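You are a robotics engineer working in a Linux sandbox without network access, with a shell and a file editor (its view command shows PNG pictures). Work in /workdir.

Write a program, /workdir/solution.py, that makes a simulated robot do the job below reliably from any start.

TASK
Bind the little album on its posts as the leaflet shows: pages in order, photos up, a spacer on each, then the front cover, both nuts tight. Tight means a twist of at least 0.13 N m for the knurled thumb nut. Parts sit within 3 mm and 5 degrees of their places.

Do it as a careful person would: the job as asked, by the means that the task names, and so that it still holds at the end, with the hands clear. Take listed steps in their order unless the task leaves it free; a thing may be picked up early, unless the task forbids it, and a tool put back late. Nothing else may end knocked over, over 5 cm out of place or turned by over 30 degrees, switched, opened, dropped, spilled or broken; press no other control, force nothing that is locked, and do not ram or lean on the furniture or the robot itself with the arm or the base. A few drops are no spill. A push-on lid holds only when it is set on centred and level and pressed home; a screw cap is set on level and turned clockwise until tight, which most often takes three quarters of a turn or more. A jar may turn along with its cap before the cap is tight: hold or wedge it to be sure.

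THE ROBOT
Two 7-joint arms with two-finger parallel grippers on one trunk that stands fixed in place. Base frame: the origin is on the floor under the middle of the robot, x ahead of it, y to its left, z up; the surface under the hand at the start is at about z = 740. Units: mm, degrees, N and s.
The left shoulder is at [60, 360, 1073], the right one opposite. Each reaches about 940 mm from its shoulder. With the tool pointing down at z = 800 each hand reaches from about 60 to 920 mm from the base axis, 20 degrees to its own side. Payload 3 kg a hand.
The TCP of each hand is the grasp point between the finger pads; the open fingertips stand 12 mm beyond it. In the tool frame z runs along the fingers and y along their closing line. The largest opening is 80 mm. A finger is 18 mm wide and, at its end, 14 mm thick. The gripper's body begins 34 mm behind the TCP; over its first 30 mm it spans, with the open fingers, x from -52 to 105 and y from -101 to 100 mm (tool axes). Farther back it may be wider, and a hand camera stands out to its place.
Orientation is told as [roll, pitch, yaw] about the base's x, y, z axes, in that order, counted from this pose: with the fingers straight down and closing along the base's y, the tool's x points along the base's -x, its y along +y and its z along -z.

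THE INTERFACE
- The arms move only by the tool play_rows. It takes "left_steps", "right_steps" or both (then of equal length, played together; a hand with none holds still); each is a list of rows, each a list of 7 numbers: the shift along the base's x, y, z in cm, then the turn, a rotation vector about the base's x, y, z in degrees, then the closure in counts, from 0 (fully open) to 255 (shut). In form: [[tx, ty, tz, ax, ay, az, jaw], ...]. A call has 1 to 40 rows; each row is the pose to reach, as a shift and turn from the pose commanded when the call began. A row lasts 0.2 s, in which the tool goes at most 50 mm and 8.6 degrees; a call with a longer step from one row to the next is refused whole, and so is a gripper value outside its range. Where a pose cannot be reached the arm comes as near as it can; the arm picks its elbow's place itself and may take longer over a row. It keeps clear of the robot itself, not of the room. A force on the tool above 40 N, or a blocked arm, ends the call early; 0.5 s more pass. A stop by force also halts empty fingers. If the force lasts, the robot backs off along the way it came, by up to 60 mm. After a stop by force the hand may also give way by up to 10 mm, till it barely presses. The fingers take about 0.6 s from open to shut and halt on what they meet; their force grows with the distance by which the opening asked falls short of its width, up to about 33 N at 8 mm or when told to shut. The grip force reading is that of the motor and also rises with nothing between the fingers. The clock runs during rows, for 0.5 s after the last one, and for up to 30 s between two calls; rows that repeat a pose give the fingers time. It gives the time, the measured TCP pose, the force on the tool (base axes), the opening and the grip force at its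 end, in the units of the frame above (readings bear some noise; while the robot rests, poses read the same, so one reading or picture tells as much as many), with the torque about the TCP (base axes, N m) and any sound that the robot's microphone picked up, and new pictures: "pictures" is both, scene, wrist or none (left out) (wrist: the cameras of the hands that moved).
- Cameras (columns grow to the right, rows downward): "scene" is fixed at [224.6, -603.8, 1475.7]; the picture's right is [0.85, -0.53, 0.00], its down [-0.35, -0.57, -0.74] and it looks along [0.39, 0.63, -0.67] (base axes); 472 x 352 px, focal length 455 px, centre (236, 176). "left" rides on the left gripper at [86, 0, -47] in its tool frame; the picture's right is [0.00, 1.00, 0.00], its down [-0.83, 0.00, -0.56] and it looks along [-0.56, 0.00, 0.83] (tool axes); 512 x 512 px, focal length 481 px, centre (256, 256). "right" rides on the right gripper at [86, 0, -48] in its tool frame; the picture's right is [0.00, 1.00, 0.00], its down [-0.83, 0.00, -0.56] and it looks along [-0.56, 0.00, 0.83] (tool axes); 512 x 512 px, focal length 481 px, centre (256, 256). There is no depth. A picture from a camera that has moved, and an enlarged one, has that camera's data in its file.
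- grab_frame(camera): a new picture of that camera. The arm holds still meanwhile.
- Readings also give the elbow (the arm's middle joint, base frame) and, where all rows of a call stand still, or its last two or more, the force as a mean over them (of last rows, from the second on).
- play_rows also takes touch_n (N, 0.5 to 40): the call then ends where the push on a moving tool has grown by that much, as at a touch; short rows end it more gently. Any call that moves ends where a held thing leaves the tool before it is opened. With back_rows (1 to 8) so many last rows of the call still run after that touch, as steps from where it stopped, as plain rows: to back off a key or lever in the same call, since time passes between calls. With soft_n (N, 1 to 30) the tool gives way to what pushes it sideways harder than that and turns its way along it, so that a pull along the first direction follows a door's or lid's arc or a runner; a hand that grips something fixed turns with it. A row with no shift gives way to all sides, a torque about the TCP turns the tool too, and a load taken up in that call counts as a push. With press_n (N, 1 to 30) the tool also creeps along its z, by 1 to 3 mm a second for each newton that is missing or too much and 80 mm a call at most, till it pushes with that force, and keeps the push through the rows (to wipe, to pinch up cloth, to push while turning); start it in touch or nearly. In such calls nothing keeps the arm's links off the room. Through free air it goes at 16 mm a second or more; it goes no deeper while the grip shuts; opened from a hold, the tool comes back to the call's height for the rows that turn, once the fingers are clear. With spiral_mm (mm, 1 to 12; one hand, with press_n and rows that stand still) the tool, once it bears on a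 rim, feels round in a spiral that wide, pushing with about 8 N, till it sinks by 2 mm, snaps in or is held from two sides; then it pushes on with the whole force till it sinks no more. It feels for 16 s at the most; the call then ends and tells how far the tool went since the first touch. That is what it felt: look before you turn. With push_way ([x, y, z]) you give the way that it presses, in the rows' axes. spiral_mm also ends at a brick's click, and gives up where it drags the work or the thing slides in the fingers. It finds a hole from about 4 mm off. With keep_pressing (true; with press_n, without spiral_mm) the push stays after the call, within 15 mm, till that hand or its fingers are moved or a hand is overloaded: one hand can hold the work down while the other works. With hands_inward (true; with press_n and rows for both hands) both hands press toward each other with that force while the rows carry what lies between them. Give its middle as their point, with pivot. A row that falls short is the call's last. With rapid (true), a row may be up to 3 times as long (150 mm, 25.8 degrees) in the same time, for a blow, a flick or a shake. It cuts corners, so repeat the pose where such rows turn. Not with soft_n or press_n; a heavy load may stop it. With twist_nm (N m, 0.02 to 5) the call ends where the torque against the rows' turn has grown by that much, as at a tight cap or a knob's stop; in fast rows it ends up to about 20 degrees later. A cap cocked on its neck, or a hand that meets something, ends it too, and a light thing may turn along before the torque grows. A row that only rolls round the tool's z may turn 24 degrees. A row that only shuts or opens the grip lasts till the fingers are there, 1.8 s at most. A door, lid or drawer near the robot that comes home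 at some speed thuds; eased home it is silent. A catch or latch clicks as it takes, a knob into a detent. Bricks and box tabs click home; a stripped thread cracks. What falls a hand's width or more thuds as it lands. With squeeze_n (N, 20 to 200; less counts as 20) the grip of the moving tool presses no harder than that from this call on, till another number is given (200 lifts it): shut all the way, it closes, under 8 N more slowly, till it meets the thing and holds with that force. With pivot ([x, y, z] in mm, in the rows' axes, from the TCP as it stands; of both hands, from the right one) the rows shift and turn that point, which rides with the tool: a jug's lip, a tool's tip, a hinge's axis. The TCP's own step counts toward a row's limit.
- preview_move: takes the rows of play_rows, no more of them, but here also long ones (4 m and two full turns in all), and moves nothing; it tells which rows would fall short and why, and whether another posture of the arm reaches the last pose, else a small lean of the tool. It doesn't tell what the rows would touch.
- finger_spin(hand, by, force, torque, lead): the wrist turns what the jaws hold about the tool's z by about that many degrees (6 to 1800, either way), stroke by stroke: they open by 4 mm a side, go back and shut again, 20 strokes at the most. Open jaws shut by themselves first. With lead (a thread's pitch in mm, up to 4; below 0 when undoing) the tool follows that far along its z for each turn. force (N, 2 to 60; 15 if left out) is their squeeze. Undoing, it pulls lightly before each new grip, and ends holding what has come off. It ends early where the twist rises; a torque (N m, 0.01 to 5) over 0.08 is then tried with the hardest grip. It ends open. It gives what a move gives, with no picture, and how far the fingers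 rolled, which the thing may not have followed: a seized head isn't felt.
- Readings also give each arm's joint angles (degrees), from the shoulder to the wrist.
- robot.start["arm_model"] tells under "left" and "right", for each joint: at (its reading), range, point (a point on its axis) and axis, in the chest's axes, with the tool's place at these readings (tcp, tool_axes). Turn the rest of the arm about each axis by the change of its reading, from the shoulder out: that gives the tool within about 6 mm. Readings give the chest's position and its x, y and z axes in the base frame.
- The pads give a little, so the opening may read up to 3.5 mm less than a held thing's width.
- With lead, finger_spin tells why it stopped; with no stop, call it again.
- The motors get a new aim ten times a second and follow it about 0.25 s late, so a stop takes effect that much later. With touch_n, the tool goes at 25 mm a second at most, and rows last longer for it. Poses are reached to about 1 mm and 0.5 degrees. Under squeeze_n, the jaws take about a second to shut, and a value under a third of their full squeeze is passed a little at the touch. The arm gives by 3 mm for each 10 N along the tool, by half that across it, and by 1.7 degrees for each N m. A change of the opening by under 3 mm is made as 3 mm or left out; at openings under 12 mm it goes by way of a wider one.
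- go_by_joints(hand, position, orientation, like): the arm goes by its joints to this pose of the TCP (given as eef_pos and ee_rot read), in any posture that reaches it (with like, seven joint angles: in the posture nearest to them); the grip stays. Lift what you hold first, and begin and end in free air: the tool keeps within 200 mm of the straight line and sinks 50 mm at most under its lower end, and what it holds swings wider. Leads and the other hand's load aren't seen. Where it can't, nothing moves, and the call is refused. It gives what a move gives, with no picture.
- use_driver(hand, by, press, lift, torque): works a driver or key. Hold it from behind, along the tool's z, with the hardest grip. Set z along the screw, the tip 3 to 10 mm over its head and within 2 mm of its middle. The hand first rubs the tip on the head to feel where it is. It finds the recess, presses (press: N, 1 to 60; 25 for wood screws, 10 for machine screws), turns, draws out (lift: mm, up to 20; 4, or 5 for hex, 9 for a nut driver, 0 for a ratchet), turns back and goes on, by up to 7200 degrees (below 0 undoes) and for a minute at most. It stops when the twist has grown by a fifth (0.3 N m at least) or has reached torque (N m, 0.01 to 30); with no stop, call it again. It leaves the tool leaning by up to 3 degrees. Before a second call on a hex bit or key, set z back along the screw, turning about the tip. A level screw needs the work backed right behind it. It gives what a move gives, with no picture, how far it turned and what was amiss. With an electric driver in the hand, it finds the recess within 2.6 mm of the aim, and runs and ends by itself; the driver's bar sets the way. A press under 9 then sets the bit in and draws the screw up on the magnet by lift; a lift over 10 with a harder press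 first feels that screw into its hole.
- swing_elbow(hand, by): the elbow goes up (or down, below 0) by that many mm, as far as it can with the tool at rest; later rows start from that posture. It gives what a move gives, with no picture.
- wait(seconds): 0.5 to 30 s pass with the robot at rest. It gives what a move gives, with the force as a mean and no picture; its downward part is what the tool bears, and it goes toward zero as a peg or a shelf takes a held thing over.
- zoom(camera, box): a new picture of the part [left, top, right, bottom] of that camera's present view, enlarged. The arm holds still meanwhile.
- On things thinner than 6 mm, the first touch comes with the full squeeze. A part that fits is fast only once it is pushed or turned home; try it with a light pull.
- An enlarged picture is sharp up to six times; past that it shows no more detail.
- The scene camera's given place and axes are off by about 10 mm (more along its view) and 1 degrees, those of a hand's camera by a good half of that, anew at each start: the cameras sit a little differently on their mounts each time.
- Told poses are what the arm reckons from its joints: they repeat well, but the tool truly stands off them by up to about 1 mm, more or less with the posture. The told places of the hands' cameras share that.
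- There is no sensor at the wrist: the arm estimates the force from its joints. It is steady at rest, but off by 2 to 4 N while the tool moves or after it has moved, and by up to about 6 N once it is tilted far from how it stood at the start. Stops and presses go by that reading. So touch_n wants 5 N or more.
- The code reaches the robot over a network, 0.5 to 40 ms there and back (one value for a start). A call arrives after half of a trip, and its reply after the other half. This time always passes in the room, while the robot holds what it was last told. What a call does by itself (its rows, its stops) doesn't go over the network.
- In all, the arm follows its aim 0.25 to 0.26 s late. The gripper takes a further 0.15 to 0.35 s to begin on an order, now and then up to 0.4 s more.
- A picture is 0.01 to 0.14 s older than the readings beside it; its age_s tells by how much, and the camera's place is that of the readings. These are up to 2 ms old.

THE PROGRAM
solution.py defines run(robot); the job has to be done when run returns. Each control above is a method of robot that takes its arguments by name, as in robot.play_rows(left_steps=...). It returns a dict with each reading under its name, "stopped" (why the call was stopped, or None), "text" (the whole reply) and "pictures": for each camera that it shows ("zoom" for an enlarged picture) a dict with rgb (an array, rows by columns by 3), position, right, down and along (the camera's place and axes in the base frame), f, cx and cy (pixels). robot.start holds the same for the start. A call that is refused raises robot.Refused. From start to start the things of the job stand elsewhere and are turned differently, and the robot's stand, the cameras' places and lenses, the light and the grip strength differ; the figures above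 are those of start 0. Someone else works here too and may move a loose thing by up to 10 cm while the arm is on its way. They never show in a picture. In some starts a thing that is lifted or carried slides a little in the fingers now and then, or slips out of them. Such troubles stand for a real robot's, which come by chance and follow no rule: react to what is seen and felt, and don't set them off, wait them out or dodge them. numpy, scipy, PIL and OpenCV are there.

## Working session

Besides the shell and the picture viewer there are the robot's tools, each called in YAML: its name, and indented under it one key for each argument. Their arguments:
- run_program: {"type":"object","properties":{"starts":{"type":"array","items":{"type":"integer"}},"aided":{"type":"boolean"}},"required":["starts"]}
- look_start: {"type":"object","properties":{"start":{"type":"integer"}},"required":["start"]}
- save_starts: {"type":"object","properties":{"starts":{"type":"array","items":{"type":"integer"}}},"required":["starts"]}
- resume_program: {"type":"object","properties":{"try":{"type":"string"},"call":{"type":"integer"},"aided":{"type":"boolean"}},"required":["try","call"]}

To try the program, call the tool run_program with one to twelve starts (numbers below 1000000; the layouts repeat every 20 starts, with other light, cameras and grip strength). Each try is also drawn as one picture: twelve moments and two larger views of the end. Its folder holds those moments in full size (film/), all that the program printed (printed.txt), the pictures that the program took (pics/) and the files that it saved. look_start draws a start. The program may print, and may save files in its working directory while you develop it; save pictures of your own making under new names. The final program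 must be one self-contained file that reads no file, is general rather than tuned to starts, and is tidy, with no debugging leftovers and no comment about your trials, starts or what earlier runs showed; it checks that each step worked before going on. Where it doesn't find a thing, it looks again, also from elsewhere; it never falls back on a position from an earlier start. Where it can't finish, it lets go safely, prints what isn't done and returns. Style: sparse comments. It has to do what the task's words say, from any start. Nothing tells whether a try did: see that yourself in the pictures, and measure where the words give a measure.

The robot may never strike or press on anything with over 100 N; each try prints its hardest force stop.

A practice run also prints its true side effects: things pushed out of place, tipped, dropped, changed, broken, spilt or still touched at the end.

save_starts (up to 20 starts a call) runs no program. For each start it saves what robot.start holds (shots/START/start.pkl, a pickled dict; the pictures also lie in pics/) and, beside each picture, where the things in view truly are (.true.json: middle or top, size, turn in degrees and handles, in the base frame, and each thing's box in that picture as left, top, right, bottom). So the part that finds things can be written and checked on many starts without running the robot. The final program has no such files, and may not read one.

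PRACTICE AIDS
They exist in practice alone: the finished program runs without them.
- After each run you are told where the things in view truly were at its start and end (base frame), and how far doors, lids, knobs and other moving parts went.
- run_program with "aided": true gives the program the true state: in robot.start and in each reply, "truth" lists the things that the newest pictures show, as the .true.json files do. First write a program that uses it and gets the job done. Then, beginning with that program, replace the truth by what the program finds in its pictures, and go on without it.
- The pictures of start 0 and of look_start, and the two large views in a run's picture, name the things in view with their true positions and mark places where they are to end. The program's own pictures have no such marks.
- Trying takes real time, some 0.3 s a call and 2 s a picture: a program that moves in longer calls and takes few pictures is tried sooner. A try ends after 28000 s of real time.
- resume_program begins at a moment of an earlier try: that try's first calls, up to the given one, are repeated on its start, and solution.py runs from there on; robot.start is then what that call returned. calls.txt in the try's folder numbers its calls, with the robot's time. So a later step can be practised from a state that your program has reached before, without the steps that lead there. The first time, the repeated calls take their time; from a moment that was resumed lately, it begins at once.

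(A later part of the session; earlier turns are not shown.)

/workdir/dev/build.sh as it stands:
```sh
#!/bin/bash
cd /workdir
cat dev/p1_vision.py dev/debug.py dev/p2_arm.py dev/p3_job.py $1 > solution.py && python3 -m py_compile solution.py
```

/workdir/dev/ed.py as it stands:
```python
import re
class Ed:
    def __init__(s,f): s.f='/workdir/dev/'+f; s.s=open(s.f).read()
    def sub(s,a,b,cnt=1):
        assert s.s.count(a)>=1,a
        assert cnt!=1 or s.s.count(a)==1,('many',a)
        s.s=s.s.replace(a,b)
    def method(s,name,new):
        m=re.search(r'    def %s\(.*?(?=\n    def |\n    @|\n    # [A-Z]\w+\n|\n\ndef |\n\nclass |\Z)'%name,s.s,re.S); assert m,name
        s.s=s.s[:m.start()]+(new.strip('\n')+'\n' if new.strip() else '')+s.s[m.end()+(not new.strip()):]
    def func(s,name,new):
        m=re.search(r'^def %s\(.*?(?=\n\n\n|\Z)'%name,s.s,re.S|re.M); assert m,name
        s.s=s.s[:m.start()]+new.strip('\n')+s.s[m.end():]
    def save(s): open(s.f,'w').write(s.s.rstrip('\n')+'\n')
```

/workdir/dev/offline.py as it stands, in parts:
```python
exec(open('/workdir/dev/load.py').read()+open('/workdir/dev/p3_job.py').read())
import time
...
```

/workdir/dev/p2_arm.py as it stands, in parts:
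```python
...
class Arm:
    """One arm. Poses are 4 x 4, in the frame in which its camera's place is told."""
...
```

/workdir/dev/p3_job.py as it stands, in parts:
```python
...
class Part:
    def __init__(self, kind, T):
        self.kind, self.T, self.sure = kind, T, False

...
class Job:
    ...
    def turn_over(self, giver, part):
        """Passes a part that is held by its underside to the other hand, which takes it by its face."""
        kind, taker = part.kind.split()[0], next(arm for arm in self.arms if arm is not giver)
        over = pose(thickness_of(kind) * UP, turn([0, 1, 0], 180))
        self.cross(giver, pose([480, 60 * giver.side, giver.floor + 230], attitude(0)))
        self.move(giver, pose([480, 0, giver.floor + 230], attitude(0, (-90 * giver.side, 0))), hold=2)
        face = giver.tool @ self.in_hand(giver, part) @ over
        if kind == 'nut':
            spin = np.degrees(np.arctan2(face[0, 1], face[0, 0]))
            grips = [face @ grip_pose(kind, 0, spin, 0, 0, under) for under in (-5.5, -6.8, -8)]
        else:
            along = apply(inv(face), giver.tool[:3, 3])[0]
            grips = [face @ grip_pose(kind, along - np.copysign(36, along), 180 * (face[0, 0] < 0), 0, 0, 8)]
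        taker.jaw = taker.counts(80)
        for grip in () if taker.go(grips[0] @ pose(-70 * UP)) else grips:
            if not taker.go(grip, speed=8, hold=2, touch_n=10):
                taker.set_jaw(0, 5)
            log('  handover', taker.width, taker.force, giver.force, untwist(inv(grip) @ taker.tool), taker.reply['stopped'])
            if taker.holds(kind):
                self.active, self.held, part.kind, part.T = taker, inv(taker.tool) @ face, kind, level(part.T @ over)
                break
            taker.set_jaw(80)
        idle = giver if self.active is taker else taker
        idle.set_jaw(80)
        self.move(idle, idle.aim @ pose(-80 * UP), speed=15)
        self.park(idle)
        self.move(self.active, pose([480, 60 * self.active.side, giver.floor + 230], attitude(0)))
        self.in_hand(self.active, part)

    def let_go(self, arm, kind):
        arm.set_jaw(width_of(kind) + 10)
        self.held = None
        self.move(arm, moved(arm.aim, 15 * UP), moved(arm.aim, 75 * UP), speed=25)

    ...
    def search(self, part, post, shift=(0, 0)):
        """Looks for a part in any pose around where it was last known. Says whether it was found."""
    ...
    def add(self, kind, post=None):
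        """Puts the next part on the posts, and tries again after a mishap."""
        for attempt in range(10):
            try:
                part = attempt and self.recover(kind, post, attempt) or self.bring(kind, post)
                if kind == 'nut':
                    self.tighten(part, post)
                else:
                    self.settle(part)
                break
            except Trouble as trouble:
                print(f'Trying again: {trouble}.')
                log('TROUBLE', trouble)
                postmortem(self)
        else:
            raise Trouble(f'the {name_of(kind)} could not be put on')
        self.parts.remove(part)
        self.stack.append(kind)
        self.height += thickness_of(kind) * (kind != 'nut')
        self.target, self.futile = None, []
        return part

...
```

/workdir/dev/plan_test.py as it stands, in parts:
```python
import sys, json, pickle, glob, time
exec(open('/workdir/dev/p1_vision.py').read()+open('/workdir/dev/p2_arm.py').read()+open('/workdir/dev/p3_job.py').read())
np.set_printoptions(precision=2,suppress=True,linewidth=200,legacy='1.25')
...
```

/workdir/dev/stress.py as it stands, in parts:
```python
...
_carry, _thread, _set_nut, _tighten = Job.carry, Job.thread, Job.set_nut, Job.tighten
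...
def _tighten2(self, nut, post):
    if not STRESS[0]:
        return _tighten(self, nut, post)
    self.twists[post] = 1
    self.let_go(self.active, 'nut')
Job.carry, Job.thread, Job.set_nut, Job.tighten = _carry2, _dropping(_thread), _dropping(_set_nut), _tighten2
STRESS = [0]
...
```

```bash
cd /workdir; cat runs/030_start25/log.txt | grep -v stroke | cut -c1-260
```

```text
  unwound [-19.7 -27.9   2.6 148.4   1.7  59.3 -18.5] [ 0.07 -0.3  -0.04 -0.29 -0.28 -0.38] None
[1][2][3]parts [('nut', 630, -35, 754), ('nut', 627, -123, 754)]
parked [-23.3 -27.9   6.2 148.2   3.5  59.6 -19.8]
  unwound [-19.8 -27.8   3.  148.3   1.6  59.5 -18.3] [-0.59  0.07  0.04 -0.07 -0.05 -0.25] None
parked [-20.3 -27.7   3.5 148.1   2.2  60.  -18.1]
  unwound [-20.4 -27.9   3.8 148.4   1.9  59.6 -17.8] [-0.61 -0.03  0.15 -0.21  0.06 -0.27] None
[4][5]album left [735.58 -69.07 766.01] -90.45 1.0 5.5
[6][7]album right [734.88 -69.13 766.12] -90.42 1.0 0.0
[8]  loc nut [ 627.26 -122.6   754.02] 0.0 0.0 0.97
[9]  loc nut [ 627.13 -122.36  754.06] -0.0 0.0 0.86
[10]  held [-0.39  0.26  0.49 -0.2  -0.78 -0.  ] 1.0 16.0
[11]  held [-0.18  0.01 -0.02  0.32  0.43 -0.  ] 1.0 16.0
  handover 44.3 [ 2.8 -2.8  1.8] [2.5 0.5 1.8] [ 0.16  0.29  0.03 -0.22  0.1   0.05] None
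  handover 16.0 [ 3. -1.  1.] [2.5 0.5 1.8] [ 0.76  0.59  0.43 -0.22  0.1   0.05] None
[12]  held [-0.47 -0.26 -0.45  0.45 -1.1   0.  ] 1.0 16.0
[13][14][15]  found nut [624.38  50.94 753.74] 0.0 0.0 1.81
   true knurled thumb nut [624.0, 50.0, 759.0] 21.0 180
flipped [([630.0, -35.0, 759.0], 0), ([624.0, 50.0, 759.0], 180)]
nut right  1.0 [ 0.  0. 14.] [ 0.  0. -1.] t 595.6
[16]  loc nut [624.27  51.13 753.74] 0.0 0.0 0.93
[17]  loc nut [624.39  51.26 753.79] 0.0 0.0 0.8
[18]  held [-0.25  0.19  0.93 -0.06 -0.9  -0.  ] 1.0 16.9
[19]  held [-0.03  0.03 -0.03  0.2   0.55 -0.  ] 1.0 16.9
  home 2 0.13
  nut on None 7.69 [0.9 0.8 0.4]
[20]  nut at [-50.12  19.97  42.4 ] 0.89
[21]  held [ 0.11  0.12  0.23 -0.2  -0.35 -0.  ] 1.0 16.7
[22]  held [ 0.04  0.05 -0.13  0.13 -0.25 -0.  ] 1.0 16.7
  handover 16.7 [ 2.7 -0.2  1.9] [1.9 1.3 2.6] [ 0.33  0.23  0.11 -0.25  0.11  0.15] None
[23]  held [-0.02 -0.3  -0.24  0.84 -0.25 -0.  ] 1.0 16.7
TROUBLE the nut slid down its post without taking the thread, and was turned over
  at [623.49  50.91 847.7 ] 27.7 677.6 None
[24]   truth knurled thumb nut [630.0, -35.0, 759.0] -90.0 0
   truth knurled thumb nut [624.0, 50.0, 759.0] -82.0 0
   state_679.1
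[25][26][27]  found nut [624.04  50.99 754.08] 0.0 0.0 1.79
   true knurled thumb nut [624.0, 50.0, 759.0] -82.0 0
nut right  1.0 [ 0.  0. 14.] [ 0.  0. -1.] t 689.8
  unwound [-19.6 -27.9   3.  148.4   1.5  59.5 -17.7] [-0.28 -0.47  0.34 -0.1   0.07  0.06] None
[28]  loc nut [623.83  50.8  754.08] 0.0 0.0 0.95
[29]  loc nut [624.04  51.49 754.13] -0.0 0.0 0.86
[30]  held [-0.2   0.32  0.89 -0.19 -0.65 -0.  ] 1.0 16.9
[31]  held [ 0.02  0.06 -0.07  0.07  0.55 -0.  ] 1.0 16.9
  home 0 0.21
  nut on stopped in row 10 (right hand): the force on the tool change 4.03 [ 0.  -0.3  1.1]
[32]  nut at [-50.5   20.17  48.08] 1.0
[33]  nut at [-51.02  20.3   44.63] 0.98
[34]  nut at [-51.37  20.36  43.21] 0.98
[35]  nut at [-51.27  20.33  43.31] 0.95
end [([630.0, -35.0, 759.0], 0), ([755.0, -19.0, 814.0], 0)]
[36]  loc nut [630.44 -33.65 754.06] 0.0 0.0 0.93
[37]  loc nut [630.65 -33.56 754.09] -0.0 0.0 0.87
[38]  held [-0.23  0.31  0.64 -0.41 -0.6   0.  ] 1.0 16.9
[39]  held [-0.14  0.07 -0.06  0.23  0.25  0.  ] 1.0 16.9
  handover 45.2 [4. 0. 0.] [1.6 1.  1.3] [-0.43  0.41  0.52 -0.28 -0.    0.13] None
  handover 16.9 [ 3.9 -0.5  0. ] [1.6 1.  1.3] [ 0.28  0.51  0.62 -0.28 -0.    0.13] None
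  unwound [-19.7 -27.9   2.8 148.5   1.7  59.3 -18. ] [-0.08 -0.29 -0.27 -0.2  -0.23  0.05] None
[40]  held [-0.18 -0.43 -0.22  0.82 -0.43  0.  ] 1.0 16.9
[41][42][43]  found nut [624.93  51.34 753.88] 0.0 0.0 1.79
   true knurled thumb nut [624.0, 50.0, 759.0] 90.0 180
flipped [([624.0, 50.0, 759.0], 180), ([755.0, -19.0, 814.0], 0)]
nut right  0.96 [ 0.  0. 14.] [ 0.  0. -1.] t 925.2
[44]  loc nut [624.71  51.29 753.88] -0.0 0.0 0.92
[45]  loc nut [625.01  51.7  753.93] -0.0 0.0 0.83
[46]  held [-0.26  0.07  0.66  0.07 -0.82 -0.  ] 1.0 16.1
[47]  held [-0.11 -0.01  0.02 -0.02  0.39 -0.  ] 1.0 16.1
  home 1 0.29
  nut on stopped in row 6 (right hand): the force on the tool changed -0.49 [0.8 0.6 1.1]
[48]  held [-0.09 -0.03  0.05  0.01  0.09 -0.  ] 1.0 16.1
  home 0 0.25
  nut on stopped in row 6 (right hand): the force on the tool changed -0.47 [ 0.9  0.3 -0.5]
  groped [ 0.05 -1.81  9.53] [ 1.4 -1.2  0. ] 4.5, -12.6]
right_elbow: [360.1, -318.1, 1195.1]
right joints allow a turn about the tool's z of: [160.0, -210.0]
the right tool went since the first touch: [-0.7, 1.9, -0.4]
chest position: [-0.0, 0.0, 1073.1]
chest axes: [[1.0, 0.0, 0.0], [0.0, 1.0, 0.0], [0.0, 0.0, 1.0]]
stopped in row 3 (right hand): it sank and bears again, or is held from two sides; the commanded pose is now the measured one
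[49]  nut at [48.69 20.73 42.66] 0.79
[50]  held [ 0.43  0.48  0.71 -0.31  1.28  0.  ] 0.93 16.0
[51]  held [ 0.04  0.05 -0.12 -0.08 -0.53  0.  ] 0.98 16.0
  handover 16.0 [ 2.4 -0.1  2.9] [2.  0.2 1.3] [ 0.12  0.23 -0.43 -0.19 -0.17  0.34] None
[52]  held [-0.05 -0.33 -0.31  1.07 -0.52 -0.  ] 1.0 16.0
TROUBLE the nut slid down its post without taking the thread, and was turned over
  at [624.05  51.12 847.55] 27.9 1020.0 None
[53]   truth knurled thumb nut [624.0, 50.0, 759.0] -141.0 0
   truth knurled thumb nut [755.0, -19.0, 814.0] -114.0 0
   state_1021.5
[54][55][56]  found nut [624.32  50.98 754.34] 0.0 0.0 1.82
   true knurled thumb nut [624.0, 50.0, 759.0] -141.0 0
nut right  0.96 [ 0.  0. 14.] [ 0.  0. -1.] t 1032.3
  unwound [-19.5 -27.9   2.9 148.4   1.6  59.6 -17.9] [-0.04  0.3   0.07 -0.09  0.07  0.07] None
[57]  loc nut [623.93  51.09 754.34] 0.0 0.0 0.95
[58]  loc nut [624.09  51.29 754.38] -0.0 0.0 0.88
[59]  held [-0.19  0.35  0.58 -0.84 -0.79  0.  ] 1.0 16.1
[60]  held [-0.04  0.01 -0.03 -0.09  0.42  0.  ] 1.0 16.1
  home 0 0.13
  nut on stopped in row 8 (right hand): the force on the tool changed 4.03 [ 0.2 -0.1 -0.2]
[61]  nut at [49.66 20.35 47.99] 0.9
[62]  nut at [49.42 20.57 44.76] 0.91
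[63]  nut at [49.07 20.78 42.84] 0.86
end [([755.0, -120.0, 814.0], 0), ([755.0, -20.0, 814.0], 0)]
```

```bash
cd /workdir; sed -i 's/for under in (-5.5, -6.8, -8)/for under in (-6, -7.2, -8.2)/' dev/p3_job.py
cat > dev/final.py <<'EOF'
"""Builds the clean solution.py from the parts."""
import ast, re
src = ''.join(open(f'/workdir/dev/{f}').read() for f in ('p1_vision.py', 'p2_arm.py', 'p3_job.py'))
lines = src.split('\n')
drop = {i for i, l in enumerate(lines) if l.endswith('# DEV')}
for node in ast.walk(ast.parse(src)):
    if isinstance(node, ast.Expr) and isinstance(node.value, ast.Call) and getattr(node.value.func, 'id', '') in ('log', 'dump', 'postmortem', 'truth'):
        drop |= set(range(node.lineno - 1, node.end_lineno))
out = '\n'.join(l for i, l in enumerate(lines) if i not in drop)
compile(out, 'solution.py', 'exec')
assert not re.search(r'(?<![\w.])(log|dump|postmortem|truth|open)\(', re.sub(r'#.*', '', out))
open('/workdir/solution.py', 'w').write(out)
tree = ast.parse(out)
for f in ast.walk(tree):
    if isinstance(f, ast.FunctionDef):
        stored = {n.id for n in ast.walk(f) if isinstance(n, ast.Name) and isinstance(n.ctx, ast.Store)} | {a.arg for a in f.args.args}
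        loaded = {n.id for n in ast.walk(f) if isinstance(n, ast.Name) and isinstance(n.ctx, ast.Load)}
        if stored - loaded - {'_'}: print('unused in', f.name, stored - loaded - {'_'})
        if len(re.findall(r'\b%s\b' % f.name, out)) < 2 and f.name not in ('__init__', 'run'): print('unused function', f.name)
for n in tree.body:
    if isinstance(n, ast.Assign):
        for t in ast.walk(n.targets[0]):
            if isinstance(t, ast.Name) and len(re.findall(r'\b%s\b' % t.id, out)) < 2: print('unused constant', t.id)
print(len(out.split('\n')), 'lines; over 125 columns:', [i + 1 for i, l in enumerate(out.split('\n')) if len(l) > 125])
EOF
python3 dev/final.py; cat dev/drops.py; python3 dev/drops.py 024 | tail -n 40
```

```text
unused in move {'self'}
unused in cross {'self'}
unused in calibrate {'r', 'spread'}
unused in set_nut {'stop'}
unused in guesses {'self'}
1860 lines; over 125 columns: [472, 485, 514, 1190, 1413, 1720]
import re,sys,glob,numpy as np
rows=[]
for d in sorted(sum([glob.glob('runs/%s_*'%a) for a in sys.argv[1:]],[])):
    L=[re.sub(r'^(\[\d+\])+','',l) for l in open(d+'/log.txt').read().split('\n')]
    A=next(np.array(re.search(r'\[(.*?)\]',l)[1].split(),float) for l in L if l.startswith('album'))
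    idx=[i for i,l in enumerate(L) if l.startswith('DROP')]+[len(L)]
    for a,b in zip(idx,idx[1:]):
        seg=L[a:b]; kind=seg[0].split()[1]; p=np.array(re.search(r'\[(.*?)\]',seg[0])[1].split(),float)
        t=next((l for l in seg if l.startswith('   true')),None)
        m=t and re.search(r'\[(.*?)\] (\S+) (\S+)',t)
        q=np.array(m[1].split(','),float)-[A[0],A[1],754] if m else np.full(3,np.nan)
        sh=sum(l.startswith('shove') for l in seg); tr=sum(l.startswith('TROUBLE') for l in seg)-1
        fail=any(l.startswith('FAIL') for l in seg)
        rows.append((kind if kind in('spacer','nut','cover') else 'page',d[-4:],int(A[0]),(p-[A[0],A[1],754]).round().astype(int).tolist(),q.round().tolist(),m and m[2],m and m[3],sh,tr,'FAIL'*fail))
for k in ('page','spacer','cover','nut'):
    R=[r for r in rows if r[0]==k]; easy=[r for r in R if r[7]==0 and r[8]==0 and not r[9]]
    print(k,len(R),'easy',len(easy))
    for r in R:
        if r not in easy: print('  ',*r[1:])
page 35 easy 20
   1004 735 [-84, 117, 52] [-94.0, 129.0, 12.0] -90.0 17 1 0 
   1004 735 [51, 215, 67] [47.0, 168.0, 14.0] -87.0 21 1 0 
   1004 735 [-115, -163, 40] [-123.0, -172.0, 12.0] -90.0 17 1 0 
   1008 734 [-2, -7, 80] [-5.0, -20.0, 39.0] -90.0 46 1 1 
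   1008 734 [-60, 84, 59] [-67.0, 97.0, 16.0] -88.0 14 0 1 
   1008 734 [-36, -51, 68] [-41.0, -60.0, 24.0] -90.0 47 1 0 
   1013 635 [32, 95, 82] [31.0, 110.0, 43.0] -88.0 30 0 1 
   1014 734 [10, 32, 79] [36.0, 202.0, 9.0] -89.0 161 7 1 
   1016 585 [-2, -8, 81] [-6.0, -21.0, 39.0] -90.0 45 3 1 
   1016 585 [-45, 61, 65] [-62.0, 72.0, 17.0] -84.0 23 1 0 
   1016 585 [-53, 72, 62] [-63.0, 83.0, 16.0] -89.0 13 2 1 
   1016 585 [-44, -62, 66] [-55.0, -74.0, 19.0] -90.0 35 108 9 FAIL
   1017 684 [32, 94, 82] [33.0, 107.0, 43.0] -87.0 30 0 2 
   1019 585 [-52, 73, 61] [-63.0, 83.0, 16.0] -89.0 13 1 2 
   1019 585 [-44, -62, 66] [-55.0, -73.0, 16.0] -88.0 27 87 7 
spacer 34 easy 27
   1005 735 [20, -62, 81] [52.0, -93.0, 2.0] 59.0 0 108 9 FAIL
   1008 734 [18, 68, 84] [68.0, 82.0, 2.0] -63.0 180 108 9 FAIL
   1013 635 [21, -144, 57] [16.0, -152.0, 8.0] 42.0 126 15 4 
   1014 734 [20, -64, 80] [50.0, -86.0, 8.0] 72.0 53 34 9 FAIL
   1016 585 [20, -266, 43] [19.0, -281.0, 13.0] 24.0 9 0 1 
   1017 684 [21, 117, 68] [22.0, 130.0, 2.0] -60.0 0 26 2 
   1019 585 [20, -130, 59] [23.0, -148.0, 2.0] 53.0 0 1 1 
cover 12 easy 7
   1004 735 [27, -82, 82] [34.0, -93.0, 41.0] -96.0 32 8 9 FAIL
   1019 585 [0, -1, 82] [-2.0, -8.0, 59.0] -90.0 17 3 2 
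   2000 685 [35, -86, 83] [45.0, -89.0, 23.0] -102.0 50 7 8 FAIL
   2003 585 [11, -33, 81] [-10.0, -51.0, 57.0] -77.0 18 1 1 
   2006 784 [50, -181, 79] [54.0, -162.0, 11.0] -90.0 7 3 4 
nut 14 easy 8
   1013 635 [1, -46, 89] [-106.0, -16.0, 5.0] 179.0 0 0 9 FAIL
   1019 585 [-43, -42, 81] [-54.0, -42.0, 5.0] -84.0 0 0 1 
   2003 585 [-24, 48, 80] [-46.0, 48.0, 5.0] -126.0 180 1 9 FAIL
   2006 784 [3, 47, 91] [1.0, 44.0, 59.0] -92.0 1 0 1 
   2006 784 [-33, -44, 81] [-44.0, -43.0, 5.0] -76.0 0 23 1 
   2011 735 [-22, 48, 80] [-42.0, 40.0, 8.0] -113.0 90 16 9 FAIL
```

```bash
cd /workdir; cat > /tmp/e5.py <<'EOF'
import sys; sys.path.insert(0,'dev')
from ed import Ed
e=Ed('stress.py')
e.sub('''    self.twists[post] = 1
    self.let_go(self.active, 'nut')
''','''    def skip(*a, **k):
        raise StopIteration
    self.stroke = skip
    try:
        _tighten(self, nut, post)
    except StopIteration:
        self.twists[post] = 1
        self.let_go(self.active, 'nut')
import time as _time
_t0 = _time.time()
_look = Arm.look
def _look2(self, *a, **k):
    if _time.time() - _t0 > 80 * 60:
        raise TimeoutError('time cap')
    return _look(self, *a, **k)
Arm.look = _look2
''')
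e.save()
EOF
python3 /tmp/e5.py; dev/build.sh dev/stress.py
```

```text
(no output)
```

run_program:
  starts: [1004,1005,1008,1013,1014,1016,1017,1019,2000,2003,2006,2011]
  aided: true

```text
start 1004: the program ran to its end; ended at 173 s after 72 calls; force stops 0; side effects: none; picture: runs/031_start1004/film.png
truly, at the start (base frame, mm): red album page middle [695.0, -380.0, 767.0], turned -90.0 degrees; spacer strip middle [755.0, 155.0, 766.0], turned 0.0 degrees; yellow album page middle [585.0, 40.0, 767.0], turned -90.0 degrees; spacer strip middle [755.0, 210.0, 766.0], turned 0.0 degrees; green album page middle [805.0, 40.0, 767.0], turned -90.0 degrees; spacer strip middle [755.0, -495.0, 766.0], turned 0.0 degrees; teal album page middle [585.0, -380.0, 767.0], turned -90.0 degrees; spacer strip middle [755.0, -550.0, 766.0], turned 0.0 degrees; pink album page middle [695.0, 40.0, 767.0], turned -90.0 degrees; spacer strip middle [565.0, -170.0, 766.0], turned -90.0 degrees; front cover middle [805.0, -380.0, 766.0], turned -90.0 degrees; knurled thumb nut middle [630.0, -135.0, 759.0], turned -90.0 degrees; knurled thumb nut middle [630.0, -205.0, 759.0], turned -90.0 degrees; grey project board middle [695.0, -170.0, 755.0], turned -90.0 degrees; back cover middle [735.0, -170.0, 792.0], turned -90.0 degrees; red twine middle [812.0, 312.0, 745.0]
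truly, at the end (base frame, mm): red album page middle [695.0, -380.0, 767.0], turned -90.0 degrees; spacer strip middle [755.0, 155.0, 766.0], turned 0.0 degrees; yellow album page middle [585.0, 40.0, 767.0], turned -90.0 degrees; spacer strip middle [755.0, 210.0, 766.0], turned 0.0 degrees; green album page middle [805.0, 40.0, 767.0], turned -90.0 degrees; spacer strip middle [755.0, -495.0, 766.0], turned 0.0 degrees; teal album page middle [585.0, -380.0, 767.0], turned -90.0 degrees; spacer strip middle [755.0, -550.0, 766.0], turned 0.0 degrees; pink album page middle [695.0, 40.0, 767.0], turned -90.0 degrees; spacer strip middle [565.0, -170.0, 766.0], turned -90.0 degrees; front cover middle [805.0, -380.0, 766.0], turned -90.0 degrees; knurled thumb nut middle [630.0, -135.0, 759.0], turned -90.0 degrees; knurled thumb nut middle [630.0, -205.0, 759.0], turned -90.0 degrees
Not done: can't multiply sequence by non-int of type 'numpy.bool'. Still to go on: red page, yellow page, green page, teal page, pink page, front cover, spacer, spacer, spacer, spacer, spacer, nut, nut.

start 1005: the program ran to its end; ended at 172 s after 71 calls; force stops 0; side effects: none; picture: runs/031_start1005/film.png
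truly, at the start (base frame, mm): red album page middle [695.0, -280.0, 767.0], turned -90.0 degrees; spacer strip middle [755.0, 255.0, 766.0], turned 0.0 degrees; yellow album page middle [585.0, 140.0, 767.0], turned -90.0 degrees; spacer strip middle [755.0, 310.0, 766.0], turned 0.0 degrees; green album page middle [805.0, 140.0, 767.0], turned -90.0 degrees; spacer strip middle [755.0, -395.0, 766.0], turned 0.0 degrees; teal album page middle [585.0, -280.0, 767.0], turned -90.0 degrees; spacer strip middle [755.0, -450.0, 766.0], turned 0.0 degrees; pink album page middle [695.0, 140.0, 767.0], turned -90.0 degrees; spacer strip middle [565.0, -70.0, 766.0], turned -90.0 degrees; front cover middle [805.0, -280.0, 766.0], turned -90.0 degrees; knurled thumb nut middle [630.0, -35.0, 759.0], turned -90.0 degrees; knurled thumb nut middle [627.0, -124.0, 759.0], turned 14.0 degrees; grey project board middle [695.0, -70.0, 755.0], turned -90.0 degrees; back cover middle [735.0, -70.0, 792.0], turned -90.0 degrees
truly, at the end (base frame, mm): red album page middle [695.0, -280.0, 767.0], turned -90.0 degrees; spacer strip middle [755.0, 255.0, 766.0], turned 0.0 degrees; yellow album page middle [585.0, 140.0, 767.0], turned -90.0 degrees; spacer strip middle [755.0, 310.0, 766.0], turned 0.0 degrees; green album page middle [805.0, 140.0, 767.0], turned -90.0 degrees; spacer strip middle [755.0, -395.0, 766.0], turned 0.0 degrees; teal album page middle [585.0, -280.0, 767.0], turned -90.0 degrees; spacer strip middle [755.0, -450.0, 766.0], turned 0.0 degrees; pink album page middle [695.0, 140.0, 767.0], turned -90.0 degrees; spacer strip middle [565.0, -70.0, 766.0], turned -90.0 degrees; front cover middle [805.0, -280.0, 766.0], turned -90.0 degrees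; knurled thumb nut middle [630.0, -35.0, 759.0], turned -90.0 degrees; knurled thumb nut middle [627.0, -124.0, 759.0], turned 14.0 degrees
Not done: can't multiply sequence by non-int of type 'numpy.bool'. Still to go on: red page, yellow page, green page, teal page, pink page, front cover, spacer, spacer, spacer, spacer, spacer, nut, nut.

start 1008: the program ran to its end; ended at 171 s after 72 calls; force stops 0; side effects: none; picture: runs/031_start1008/film.png
truly, at the start (base frame, mm): red album page middle [695.0, -280.0, 767.0], turned -90.0 degrees; spacer strip middle [755.0, 255.0, 766.0], turned 0.0 degrees; yellow album page middle [585.0, 140.0, 767.0], turned -90.0 degrees; spacer strip middle [755.0, 310.0, 766.0], turned 0.0 degrees; green album page middle [805.0, 140.0, 767.0], turned -90.0 degrees; spacer strip middle [755.0, -395.0, 766.0], turned 0.0 degrees; teal album page middle [585.0, -280.0, 767.0], turned -90.0 degrees; spacer strip middle [755.0, -450.0, 766.0], turned 0.0 degrees; pink album page middle [695.0, 140.0, 767.0], turned -90.0 degrees; spacer strip middle [565.0, -70.0, 766.0], turned -90.0 degrees; front cover middle [805.0, -280.0, 766.0], turned -90.0 degrees; knurled thumb nut middle [617.0, -29.0, 759.0], turned -117.0 degrees; knurled thumb nut middle [630.0, -105.0, 759.0], turned -90.0 degrees; grey project board middle [695.0, -70.0, 755.0], turned -90.0 degrees; back cover middle [735.0, -70.0, 792.0], turned -90.0 degrees
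truly, at the end (base frame, mm): red album page middle [695.0, -280.0, 767.0], turned -90.0 degrees; spacer strip middle [755.0, 255.0, 766.0], turned 0.0 degrees; yellow album page middle [585.0, 140.0, 767.0], turned -90.0 degrees; spacer strip middle [755.0, 310.0, 766.0], turned 0.0 degrees; green album page middle [805.0, 140.0, 767.0], turned -90.0 degrees; spacer strip middle [755.0, -395.0, 766.0], turned 0.0 degrees; teal album page middle [585.0, -280.0, 767.0], turned -90.0 degrees; spacer strip middle [755.0, -450.0, 766.0], turned 0.0 degrees; pink album page middle [695.0, 140.0, 767.0], turned -90.0 degrees; spacer strip middle [565.0, -70.0, 766.0], turned -90.0 degrees; front cover middle [805.0, -280.0, 766.0], turned -90.0 degrees; knurled thumb nut middle [617.0, -29.0, 759.0], turned -117.0 degrees; knurled thumb nut middle [630.0, -105.0, 759.0], turned -90.0 degrees
Not done: can't multiply sequence by non-int of type 'numpy.bool'. Still to go on: red page, yellow page, green page, teal page, pink page, front cover, spacer, spacer, spacer, spacer, spacer, nut, nut.

start 1013: the program ran to its end; ended at 171 s after 72 calls; force stops 0; side effects: none; picture: runs/031_start1013/film.png
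truly, at the start (base frame, mm): red album page middle [595.0, -230.0, 767.0], turned -90.0 degrees; spacer strip middle [655.0, 305.0, 766.0], turned 0.0 degrees; yellow album page middle [485.0, 190.0, 767.0], turned -90.0 degrees; spacer strip middle [655.0, 360.0, 766.0], turned 0.0 degrees; green album page middle [705.0, 190.0, 767.0], turned -90.0 degrees; spacer strip middle [655.0, -345.0, 766.0], turned 0.0 degrees; teal album page middle [485.0, -230.0, 767.0], turned -90.0 degrees; spacer strip middle [655.0, -400.0, 766.0], turned 0.0 degrees; pink album page middle [595.0, 190.0, 767.0], turned -90.0 degrees; spacer strip middle [465.0, -20.0, 766.0], turned -90.0 degrees; front cover middle [705.0, -230.0, 766.0], turned -90.0 degrees; knurled thumb nut middle [530.0, 15.0, 759.0], turned -90.0 degrees; knurled thumb nut middle [527.0, -38.0, 759.0], turned -170.0 degrees; back cover middle [635.0, -20.0, 792.0], turned -90.0 degrees; grey project board middle [595.0, -20.0, 755.0], turned -90.0 degrees
truly, at the end (base frame, mm): red album page middle [594.0, -230.0, 767.0], turned -90.0 degrees; yellow album page middle [485.0, 190.0, 767.0], turned -90.0 degrees; spacer strip middle [655.0, 360.0, 766.0], turned 0.0 degrees; spacer strip middle [655.0, -345.0, 766.0], turned 0.0 degrees; teal album page middle [485.0, -230.0, 767.0], turned -90.0 degrees; spacer strip middle [655.0, -400.0, 766.0], turned 0.0 degrees; spacer strip middle [465.0, -20.0, 766.0], turned -90.0 degrees; front cover middle [705.0, -230.0, 766.0], turned -90.0 degrees; knurled thumb nut middle [530.0, 15.0, 759.0], turned -90.0 degrees; knurled thumb nut middle [527.0, -38.0, 759.0], turned -170.0 degrees; red twine middle [712.0, 462.0, 745.0]
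Not done: can't multiply sequence by non-int of type 'numpy.bool'. Still to go on: red page, yellow page, green page, teal page, pink page, front cover, spacer, spacer, spacer, spacer, spacer, nut, nut.

start 1014: the program ran to its end; ended at 168 s after 71 calls; force stops 0; side effects: none; picture: runs/031_start1014/film.png
truly, at the start (base frame, mm): red album page middle [695.0, -180.0, 767.0], turned -90.0 degrees; spacer strip middle [755.0, 355.0, 766.0], turned 0.0 degrees; yellow album page middle [585.0, 240.0, 767.0], turned -90.0 degrees; spacer strip middle [755.0, 410.0, 766.0], turned 0.0 degrees; green album page middle [805.0, 240.0, 767.0], turned -90.0 degrees; spacer strip middle [755.0, -295.0, 766.0], turned 0.0 degrees; teal album page middle [585.0, -180.0, 767.0], turned -90.0 degrees; spacer strip middle [755.0, -350.0, 766.0], turned 0.0 degrees; pink album page middle [695.0, 240.0, 767.0], turned -90.0 degrees; spacer strip middle [565.0, 30.0, 766.0], turned -90.0 degrees; front cover middle [805.0, -180.0, 766.0], turned -90.0 degrees; knurled thumb nut middle [630.0, 65.0, 759.0], turned -90.0 degrees; knurled thumb nut middle [644.0, -6.0, 759.0], turned 46.0 degrees; back cover middle [735.0, 30.0, 792.0], turned -90.0 degrees; grey project board middle [695.0, 30.0, 755.0], turned -90.0 degrees
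truly, at the end (base frame, mm): red album page middle [695.0, -180.0, 767.0], turned -90.0 degrees; spacer strip middle [755.0, 355.0, 766.0], turned 0.0 degrees; yellow album page middle [585.0, 240.0, 767.0], turned -90.0 degrees; spacer strip middle [755.0, 410.0, 766.0], turned 0.0 degrees; green album page middle [805.0, 240.0, 767.0], turned -90.0 degrees; spacer strip middle [755.0, -295.0, 766.0], turned 0.0 degrees; teal album page middle [585.0, -180.0, 767.0], turned -90.0 degrees; spacer strip middle [755.0, -350.0, 766.0], turned 0.0 degrees; pink album page middle [695.0, 240.0, 767.0], turned -90.0 degrees; spacer strip middle [565.0, 30.0, 766.0], turned -90.0 degrees; front cover middle [805.0, -180.0, 766.0], turned -90.0 degrees; knurled thumb nut middle [630.0, 65.0, 759.0], turned -90.0 degrees; knurled thumb nut middle [644.0, -6.0, 759.0], turned 46.0 degrees
Not done: can't multiply sequence by non-int of type 'numpy.bool'. Still to go on: red page, yellow page, green page, teal page, pink page, front cover, spacer, spacer, spacer, spacer, spacer, nut, nut.

start 1016: the program ran to its end; ended at 170 s after 72 calls; force stops 0; side effects: none; picture: runs/031_start1016/film.png
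truly, at the start (base frame, mm): red album page middle [545.0, -280.0, 767.0], turned -90.0 degrees; spacer strip middle [605.0, 255.0, 766.0], turned 0.0 degrees; yellow album page middle [435.0, 140.0, 767.0], turned -90.0 degrees; spacer strip middle [605.0, 310.0, 766.0], turned 0.0 degrees; green album page middle [655.0, 140.0, 767.0], turned -90.0 degrees; spacer strip middle [605.0, -395.0, 766.0], turned 0.0 degrees; teal album page middle [435.0, -280.0, 767.0], turned -90.0 degrees; spacer strip middle [605.0, -450.0, 766.0], turned 0.0 degrees; pink album page middle [545.0, 140.0, 767.0], turned -90.0 degrees; spacer strip middle [415.0, -70.0, 766.0], turned -90.0 degrees; front cover middle [655.0, -280.0, 766.0], turned -90.0 degrees; knurled thumb nut middle [461.0, -20.0, 759.0], turned 21.0 degrees; knurled thumb nut middle [480.0, -105.0, 759.0], turned -90.0 degrees; back cover middle [585.0, -70.0, 792.0], turned -90.0 degrees; grey project board middle [545.0, -70.0, 755.0], turned -90.0 degrees; red twine middle [662.0, 412.0, 745.0]
truly, at the end (base frame, mm): red album page middle [545.0, -280.0, 767.0], turned -90.0 degrees; spacer strip middle [605.0, 255.0, 766.0], turned 0.0 degrees; yellow album page middle [435.0, 140.0, 767.0], turned -90.0 degrees; spacer strip middle [605.0, 310.0, 766.0], turned 0.0 degrees; green album page middle [655.0, 140.0, 767.0], turned -90.0 degrees; spacer strip middle [605.0, -395.0, 766.0], turned 0.0 degrees; teal album page middle [435.0, -280.0, 767.0], turned -90.0 degrees; spacer strip middle [605.0, -450.0, 766.0], turned 0.0 degrees; pink album page middle [545.0, 140.0, 767.0], turned -90.0 degrees; spacer strip middle [415.0, -70.0, 766.0], turned -90.0 degrees; front cover middle [655.0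, -280.0, 766.0], turned -90.0 degrees; knurled thumb nut middle [461.0, -20.0, 759.0], turned 21.0 degrees; knurled thumb nut middle [480.0, -105.0, 759.0], turned -90.0 degrees; red twine middle [662.0, 412.0, 745.0]
Not done: can't multiply sequence by non-int of type 'numpy.bool'. Still to go on: red page, yellow page, green page, teal page, pink page, front cover, spacer, spacer, spacer, spacer, spacer, nut, nut.

start 1017: the program ran to its end; ended at 173 s after 72 calls; force stops 0; side effects: none; picture: runs/031_start1017/film.png
truly, at the start (base frame, mm): red album page middle [645.0, -230.0, 767.0], turned -90.0 degrees; spacer strip middle [705.0, 305.0, 766.0], turned 0.0 degrees; yellow album page middle [535.0, 190.0, 767.0], turned -90.0 degrees; spacer strip middle [705.0, 360.0, 766.0], turned 0.0 degrees; green album page middle [755.0, 190.0, 767.0], turned -90.0 degrees; spacer strip middle [705.0, -345.0, 766.0], turned 0.0 degrees; teal album page middle [535.0, -230.0, 767.0], turned -90.0 degrees; spacer strip middle [705.0, -400.0, 766.0], turned 0.0 degrees; pink album page middle [645.0, 190.0, 767.0], turned -90.0 degrees; spacer strip middle [515.0, -20.0, 766.0], turned -90.0 degrees; front cover middle [755.0, -230.0, 766.0], turned -90.0 degrees; knurled thumb nut middle [580.0, 15.0, 759.0], turned -90.0 degrees; knurled thumb nut middle [580.0, -55.0, 759.0], turned -90.0 degrees; grey project board middle [645.0, -20.0, 755.0], turned -90.0 degrees; back cover middle [685.0, -20.0, 792.0], turned -90.0 degrees
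truly, at the end (base frame, mm): red album page middle [645.0, -229.0, 767.0], turned -90.0 degrees; spacer strip middle [705.0, 305.0, 766.0], turned 0.0 degrees; yellow album page middle [535.0, 190.0, 767.0], turned -90.0 degrees; spacer strip middle [705.0, 360.0, 766.0], turned 0.0 degrees; green album page middle [755.0, 190.0, 767.0], turned -90.0 degrees; spacer strip middle [705.0, -345.0, 766.0], turned 0.0 degrees; teal album page middle [535.0, -230.0, 767.0], turned -90.0 degrees; spacer strip middle [705.0, -400.0, 766.0], turned 0.0 degrees; pink album page middle [645.0, 190.0, 767.0], turned -90.0 degrees; spacer strip middle [515.0, -20.0, 766.0], turned -90.0 degrees; front cover middle [755.0, -230.0, 766.0], turned -90.0 degrees; knurled thumb nut middle [580.0, 15.0, 759.0], turned -90.0 degrees; knurled thumb nut middle [580.0, -55.0, 759.0], turned -90.0 degrees
Not done: can't multiply sequence by non-int of type 'numpy.bool'. Still to go on: red page, yellow page, green page, teal page, pink page, front cover, spacer, spacer, spacer, spacer, spacer, nut, nut.

start 1019: the program ran to its end; ended at 165 s after 71 calls; force stops 0; side effects: none; picture: runs/031_start1019/film.png
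truly, at the start (base frame, mm): red album page middle [545.0, -180.0, 767.0], turned -90.0 degrees; spacer strip middle [605.0, 355.0, 766.0], turned 0.0 degrees; yellow album page middle [435.0, 240.0, 767.0], turned -90.0 degrees; spacer strip middle [605.0, 410.0, 766.0], turned 0.0 degrees; green album page middle [655.0, 240.0, 767.0], turned -90.0 degrees; spacer strip middle [605.0, -295.0, 766.0], turned 0.0 degrees; teal album page middle [435.0, -180.0, 767.0], turned -90.0 degrees; spacer strip middle [605.0, -350.0, 766.0], turned 0.0 degrees; pink album page middle [545.0, 240.0, 767.0], turned -90.0 degrees; spacer strip middle [415.0, 30.0, 766.0], turned -90.0 degrees; front cover middle [655.0, -180.0, 766.0], turned -90.0 degrees; knurled thumb nut middle [480.0, 65.0, 759.0], turned -90.0 degrees; knurled thumb nut middle [480.0, -5.0, 759.0], turned -90.0 degrees; back cover middle [585.0, 30.0, 792.0], turned -90.0 degrees; grey project board middle [545.0, 30.0, 755.0], turned -90.0 degrees; album leaflet middle [858.0, 1.0, 873.0], turned -100.0 degrees
truly, at the end (base frame, mm): red album page middle [544.0, -181.0, 767.0], turned -90.0 degrees; spacer strip middle [605.0, 355.0, 766.0], turned 0.0 degrees; yellow album page middle [435.0, 240.0, 767.0], turned -90.0 degrees; spacer strip middle [605.0, 410.0, 766.0], turned 0.0 degrees; green album page middle [655.0, 240.0, 767.0], turned -90.0 degrees; spacer strip middle [605.0, -295.0, 766.0], turned 0.0 degrees; teal album page middle [435.0, -180.0, 767.0], turned -90.0 degrees; spacer strip middle [605.0, -350.0, 766.0], turned 0.0 degrees; pink album page middle [545.0, 240.0, 767.0], turned -90.0 degrees; spacer strip middle [415.0, 30.0, 766.0], turned -90.0 degrees; front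 cover middle [655.0, -180.0, 766.0], turned -90.0 degrees; knurled thumb nut middle [480.0, 65.0, 759.0], turned -90.0 degrees; knurled thumb nut middle [480.0, -5.0, 759.0], turned -90.0 degrees; red twine middle [662.0, 512.0, 745.0]; yellow t-shirt middle [590.0, -736.0, 768.0], its own corners (two of the hem, then the upper outer ends) [[527.0, -718.0, 742.0], [556.0, -805.0, 742.0], [586.0, -832.0, 741.0], [546.0, -653.0, 741.0]], the middle of its top edge [690.0, -757.0, 742.0], 20% lying open
Not done: can't multiply sequence by non-int of type 'numpy.bool'. Still to go on: red page, yellow page, green page, teal page, pink page, front cover, spacer, spacer, spacer, spacer, spacer, nut, nut.

start 2000: the program ran to its end; ended at 168 s after 73 calls; force stops 0; side effects: none; picture: runs/031_start2000/film.png
truly, at the start (base frame, mm): red album page middle [645.0, -180.0, 767.0], turned -90.0 degrees; spacer strip middle [705.0, 355.0, 766.0], turned 0.0 degrees; yellow album page middle [535.0, 240.0, 767.0], turned -90.0 degrees; spacer strip middle [705.0, 410.0, 766.0], turned 0.0 degrees; green album page middle [755.0, 240.0, 767.0], turned -90.0 degrees; spacer strip middle [705.0, -295.0, 766.0], turned 0.0 degrees; teal album page middle [535.0, -180.0, 767.0], turned -90.0 degrees; spacer strip middle [705.0, -350.0, 766.0], turned 0.0 degrees; pink album page middle [645.0, 240.0, 767.0], turned -90.0 degrees; spacer strip middle [515.0, 30.0, 766.0], turned -90.0 degrees; front cover middle [755.0, -180.0, 766.0], turned -90.0 degrees; knurled thumb nut middle [574.0, 81.0, 759.0], turned -144.0 degrees; knurled thumb nut middle [580.0, -5.0, 759.0], turned -90.0 degrees; back cover middle [685.0, 30.0, 792.0], turned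 -90.0 degrees; grey project board middle [645.0, 30.0, 755.0], turned -90.0 degrees
truly, at the end (base frame, mm): red album page middle [643.0, -180.0, 767.0], turned -90.0 degrees; spacer strip middle [705.0, 355.0, 766.0], turned 0.0 degrees; yellow album page middle [535.0, 240.0, 767.0], turned -90.0 degrees; spacer strip middle [705.0, 410.0, 766.0], turned 0.0 degrees; green album page middle [755.0, 240.0, 767.0], turned -90.0 degrees; spacer strip middle [705.0, -295.0, 766.0], turned 0.0 degrees; teal album page middle [535.0, -180.0, 767.0], turned -90.0 degrees; spacer strip middle [705.0, -350.0, 766.0], turned 0.0 degrees; pink album page middle [645.0, 240.0, 767.0], turned -90.0 degrees; spacer strip middle [515.0, 30.0, 766.0], turned -90.0 degrees; front cover middle [755.0, -180.0, 766.0], turned -90.0 degrees; knurled thumb nut middle [574.0, 81.0, 759.0], turned -144.0 degrees; knurled thumb nut middle [580.0, -5.0, 759.0], turned -90.0 degrees
Not done: can't multiply sequence by non-int of type 'numpy.bool'. Still to go on: red page, yellow page, green page, teal page, pink page, front cover, spacer, spacer, spacer, spacer, spacer, nut, nut.

start 2003: the program ran to its end; ended at 173 s after 74 calls; force stops 0; side effects: none; picture: runs/031_start2003/film.png
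truly, at the start (base frame, mm): red album page middle [545.0, -280.0, 767.0], turned -90.0 degrees; spacer strip middle [605.0, 255.0, 766.0], turned 0.0 degrees; yellow album page middle [435.0, 140.0, 767.0], turned -90.0 degrees; spacer strip middle [605.0, 310.0, 766.0], turned 0.0 degrees; green album page middle [655.0, 140.0, 767.0], turned -90.0 degrees; spacer strip middle [605.0, -395.0, 766.0], turned 0.0 degrees; teal album page middle [435.0, -280.0, 767.0], turned -90.0 degrees; spacer strip middle [605.0, -450.0, 766.0], turned 0.0 degrees; pink album page middle [545.0, 140.0, 767.0], turned -90.0 degrees; spacer strip middle [415.0, -70.0, 766.0], turned -90.0 degrees; front cover middle [655.0, -280.0, 766.0], turned -90.0 degrees; knurled thumb nut middle [469.0, -25.0, 759.0], turned -79.0 degrees; knurled thumb nut middle [480.0, -105.0, 759.0], turned -90.0 degrees; back cover middle [585.0, -70.0, 792.0], turned -90.0 degrees; grey project board middle [545.0, -70.0, 755.0], turned -90.0 degrees; album leaflet middle [844.0, -101.0, 873.0], turned -87.0 degrees
truly, at the end (base frame, mm): red album page middle [545.0, -280.0, 767.0], turned -90.0 degrees; spacer strip middle [605.0, 255.0, 766.0], turned 0.0 degrees; yellow album page middle [435.0, 140.0, 767.0], turned -90.0 degrees; spacer strip middle [605.0, 310.0, 766.0], turned 0.0 degrees; green album page middle [655.0, 140.0, 767.0], turned -90.0 degrees; spacer strip middle [605.0, -395.0, 766.0], turned 0.0 degrees; teal album page middle [435.0, -280.0, 767.0], turned -90.0 degrees; spacer strip middle [605.0, -450.0, 766.0], turned 0.0 degrees; pink album page middle [545.0, 140.0, 767.0], turned -90.0 degrees; spacer strip middle [415.0, -70.0, 766.0], turned -90.0 degrees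; front cover middle [655.0, -280.0, 766.0], turned -90.0 degrees; knurled thumb nut middle [469.0, -25.0, 759.0], turned -79.0 degrees; knurled thumb nut middle [480.0, -105.0, 759.0], turned -90.0 degrees; red twine middle [662.0, 412.0, 745.0]
Not done: can't multiply sequence by non-int of type 'numpy.bool'. Still to go on: red page, yellow page, green page, teal page, pink page, front cover, spacer, spacer, spacer, spacer, spacer, nut, nut.

start 2006: the program ran to its end; ended at 166 s after 69 calls; force stops 0; side effects: none; picture: runs/031_start2006/film.png
truly, at the start (base frame, mm): red album page middle [745.0, -230.0, 767.0], turned -90.0 degrees; spacer strip middle [805.0, 305.0, 766.0], turned 0.0 degrees; yellow album page middle [635.0, 190.0, 767.0], turned -90.0 degrees; spacer strip middle [805.0, 360.0, 766.0], turned 0.0 degrees; green album page middle [855.0, 190.0, 767.0], turned -90.0 degrees; spacer strip middle [805.0, -345.0, 766.0], turned 0.0 degrees; teal album page middle [635.0, -230.0, 767.0], turned -90.0 degrees; spacer strip middle [805.0, -400.0, 766.0], turned 0.0 degrees; pink album page middle [745.0, 190.0, 767.0], turned -90.0 degrees; spacer strip middle [615.0, -20.0, 766.0], turned -90.0 degrees; front cover middle [855.0, -230.0, 766.0], turned -90.0 degrees; knurled thumb nut middle [680.0, 15.0, 759.0], turned -90.0 degrees; knurled thumb nut middle [680.0, -55.0, 759.0], turned -90.0 degrees; grey project board middle [745.0, -20.0, 755.0], turned -90.0 degrees; back cover middle [785.0, -20.0, 792.0], turned -90.0 degrees
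truly, at the end (base frame, mm): red album page middle [745.0, -230.0, 767.0], turned -90.0 degrees; spacer strip middle [805.0, 305.0, 766.0], turned 0.0 degrees; yellow album page middle [635.0, 190.0, 767.0], turned -90.0 degrees; spacer strip middle [805.0, 360.0, 766.0], turned 0.0 degrees; green album page middle [855.0, 190.0, 767.0], turned -90.0 degrees; spacer strip middle [805.0, -345.0, 766.0], turned 0.0 degrees; teal album page middle [635.0, -230.0, 767.0], turned -90.0 degrees; spacer strip middle [805.0, -400.0, 766.0], turned 0.0 degrees; pink album page middle [745.0, 190.0, 767.0], turned -90.0 degrees; spacer strip middle [615.0, -20.0, 766.0], turned -90.0 degrees; front cover middle [855.0, -230.0, 766.0], turned -90.0 degrees; knurled thumb nut middle [680.0, 15.0, 759.0], turned -90.0 degrees; knurled thumb nut middle [680.0, -55.0, 759.0], turned -90.0 degrees
Not done: can't multiply sequence by non-int of type 'numpy.bool'. Still to go on: red page, yellow page, green page, teal page, pink page, front cover, spacer, spacer, spacer, spacer, spacer, nut, nut.

start 2011: the program ran to its end; ended at 176 s after 73 calls; force stops 0; side effects: none; picture: runs/031_start2011/film.png
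truly, at the start (base frame, mm): red album page middle [695.0, -230.0, 767.0], turned -90.0 degrees; spacer strip middle [755.0, 305.0, 766.0], turned 0.0 degrees; yellow album page middle [585.0, 190.0, 767.0], turned -90.0 degrees; spacer strip middle [755.0, 360.0, 766.0], turned 0.0 degrees; green album page middle [805.0, 190.0, 767.0], turned -90.0 degrees; spacer strip middle [755.0, -345.0, 766.0], turned 0.0 degrees; teal album page middle [585.0, -230.0, 767.0], turned -90.0 degrees; spacer strip middle [755.0, -400.0, 766.0], turned 0.0 degrees; pink album page middle [695.0, 190.0, 767.0], turned -90.0 degrees; spacer strip middle [565.0, -20.0, 766.0], turned -90.0 degrees; front cover middle [805.0, -230.0, 766.0], turned -90.0 degrees; knurled thumb nut middle [614.0, 22.0, 759.0], turned -89.0 degrees; knurled thumb nut middle [630.0, -55.0, 759.0], turned -90.0 degrees; back cover middle [735.0, -20.0, 792.0], turned -90.0 degrees; grey project board middle [695.0, -20.0, 755.0], turned -90.0 degrees; red twine middle [812.0, 462.0, 745.0]
truly, at the end (base frame, mm): red album page middle [694.0, -229.0, 767.0], turned -90.0 degrees; spacer strip middle [755.0, 305.0, 766.0], turned 0.0 degrees; yellow album page middle [585.0, 190.0, 767.0], turned -90.0 degrees; spacer strip middle [755.0, 360.0, 766.0], turned 0.0 degrees; green album page middle [805.0, 190.0, 767.0], turned -90.0 degrees; spacer strip middle [755.0, -345.0, 766.0], turned 0.0 degrees; teal album page middle [585.0, -230.0, 767.0], turned -90.0 degrees; spacer strip middle [755.0, -400.0, 766.0], turned 0.0 degrees; pink album page middle [695.0, 190.0, 767.0], turned -90.0 degrees; spacer strip middle [565.0, -20.0, 766.0], turned -90.0 degrees; front cover middle [805.0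, -230.0, 766.0], turned -90.0 degrees; knurled thumb nut middle [614.0, 22.0, 759.0], turned -89.0 degrees; knurled thumb nut middle [630.0, -55.0, 759.0], turned -90.0 degrees
Not done: can't multiply sequence by non-int of type 'numpy.bool'. Still to go on: red page, yellow page, green page, teal page, pink page, front cover, spacer, spacer, spacer, spacer, spacer, nut, nut.
```

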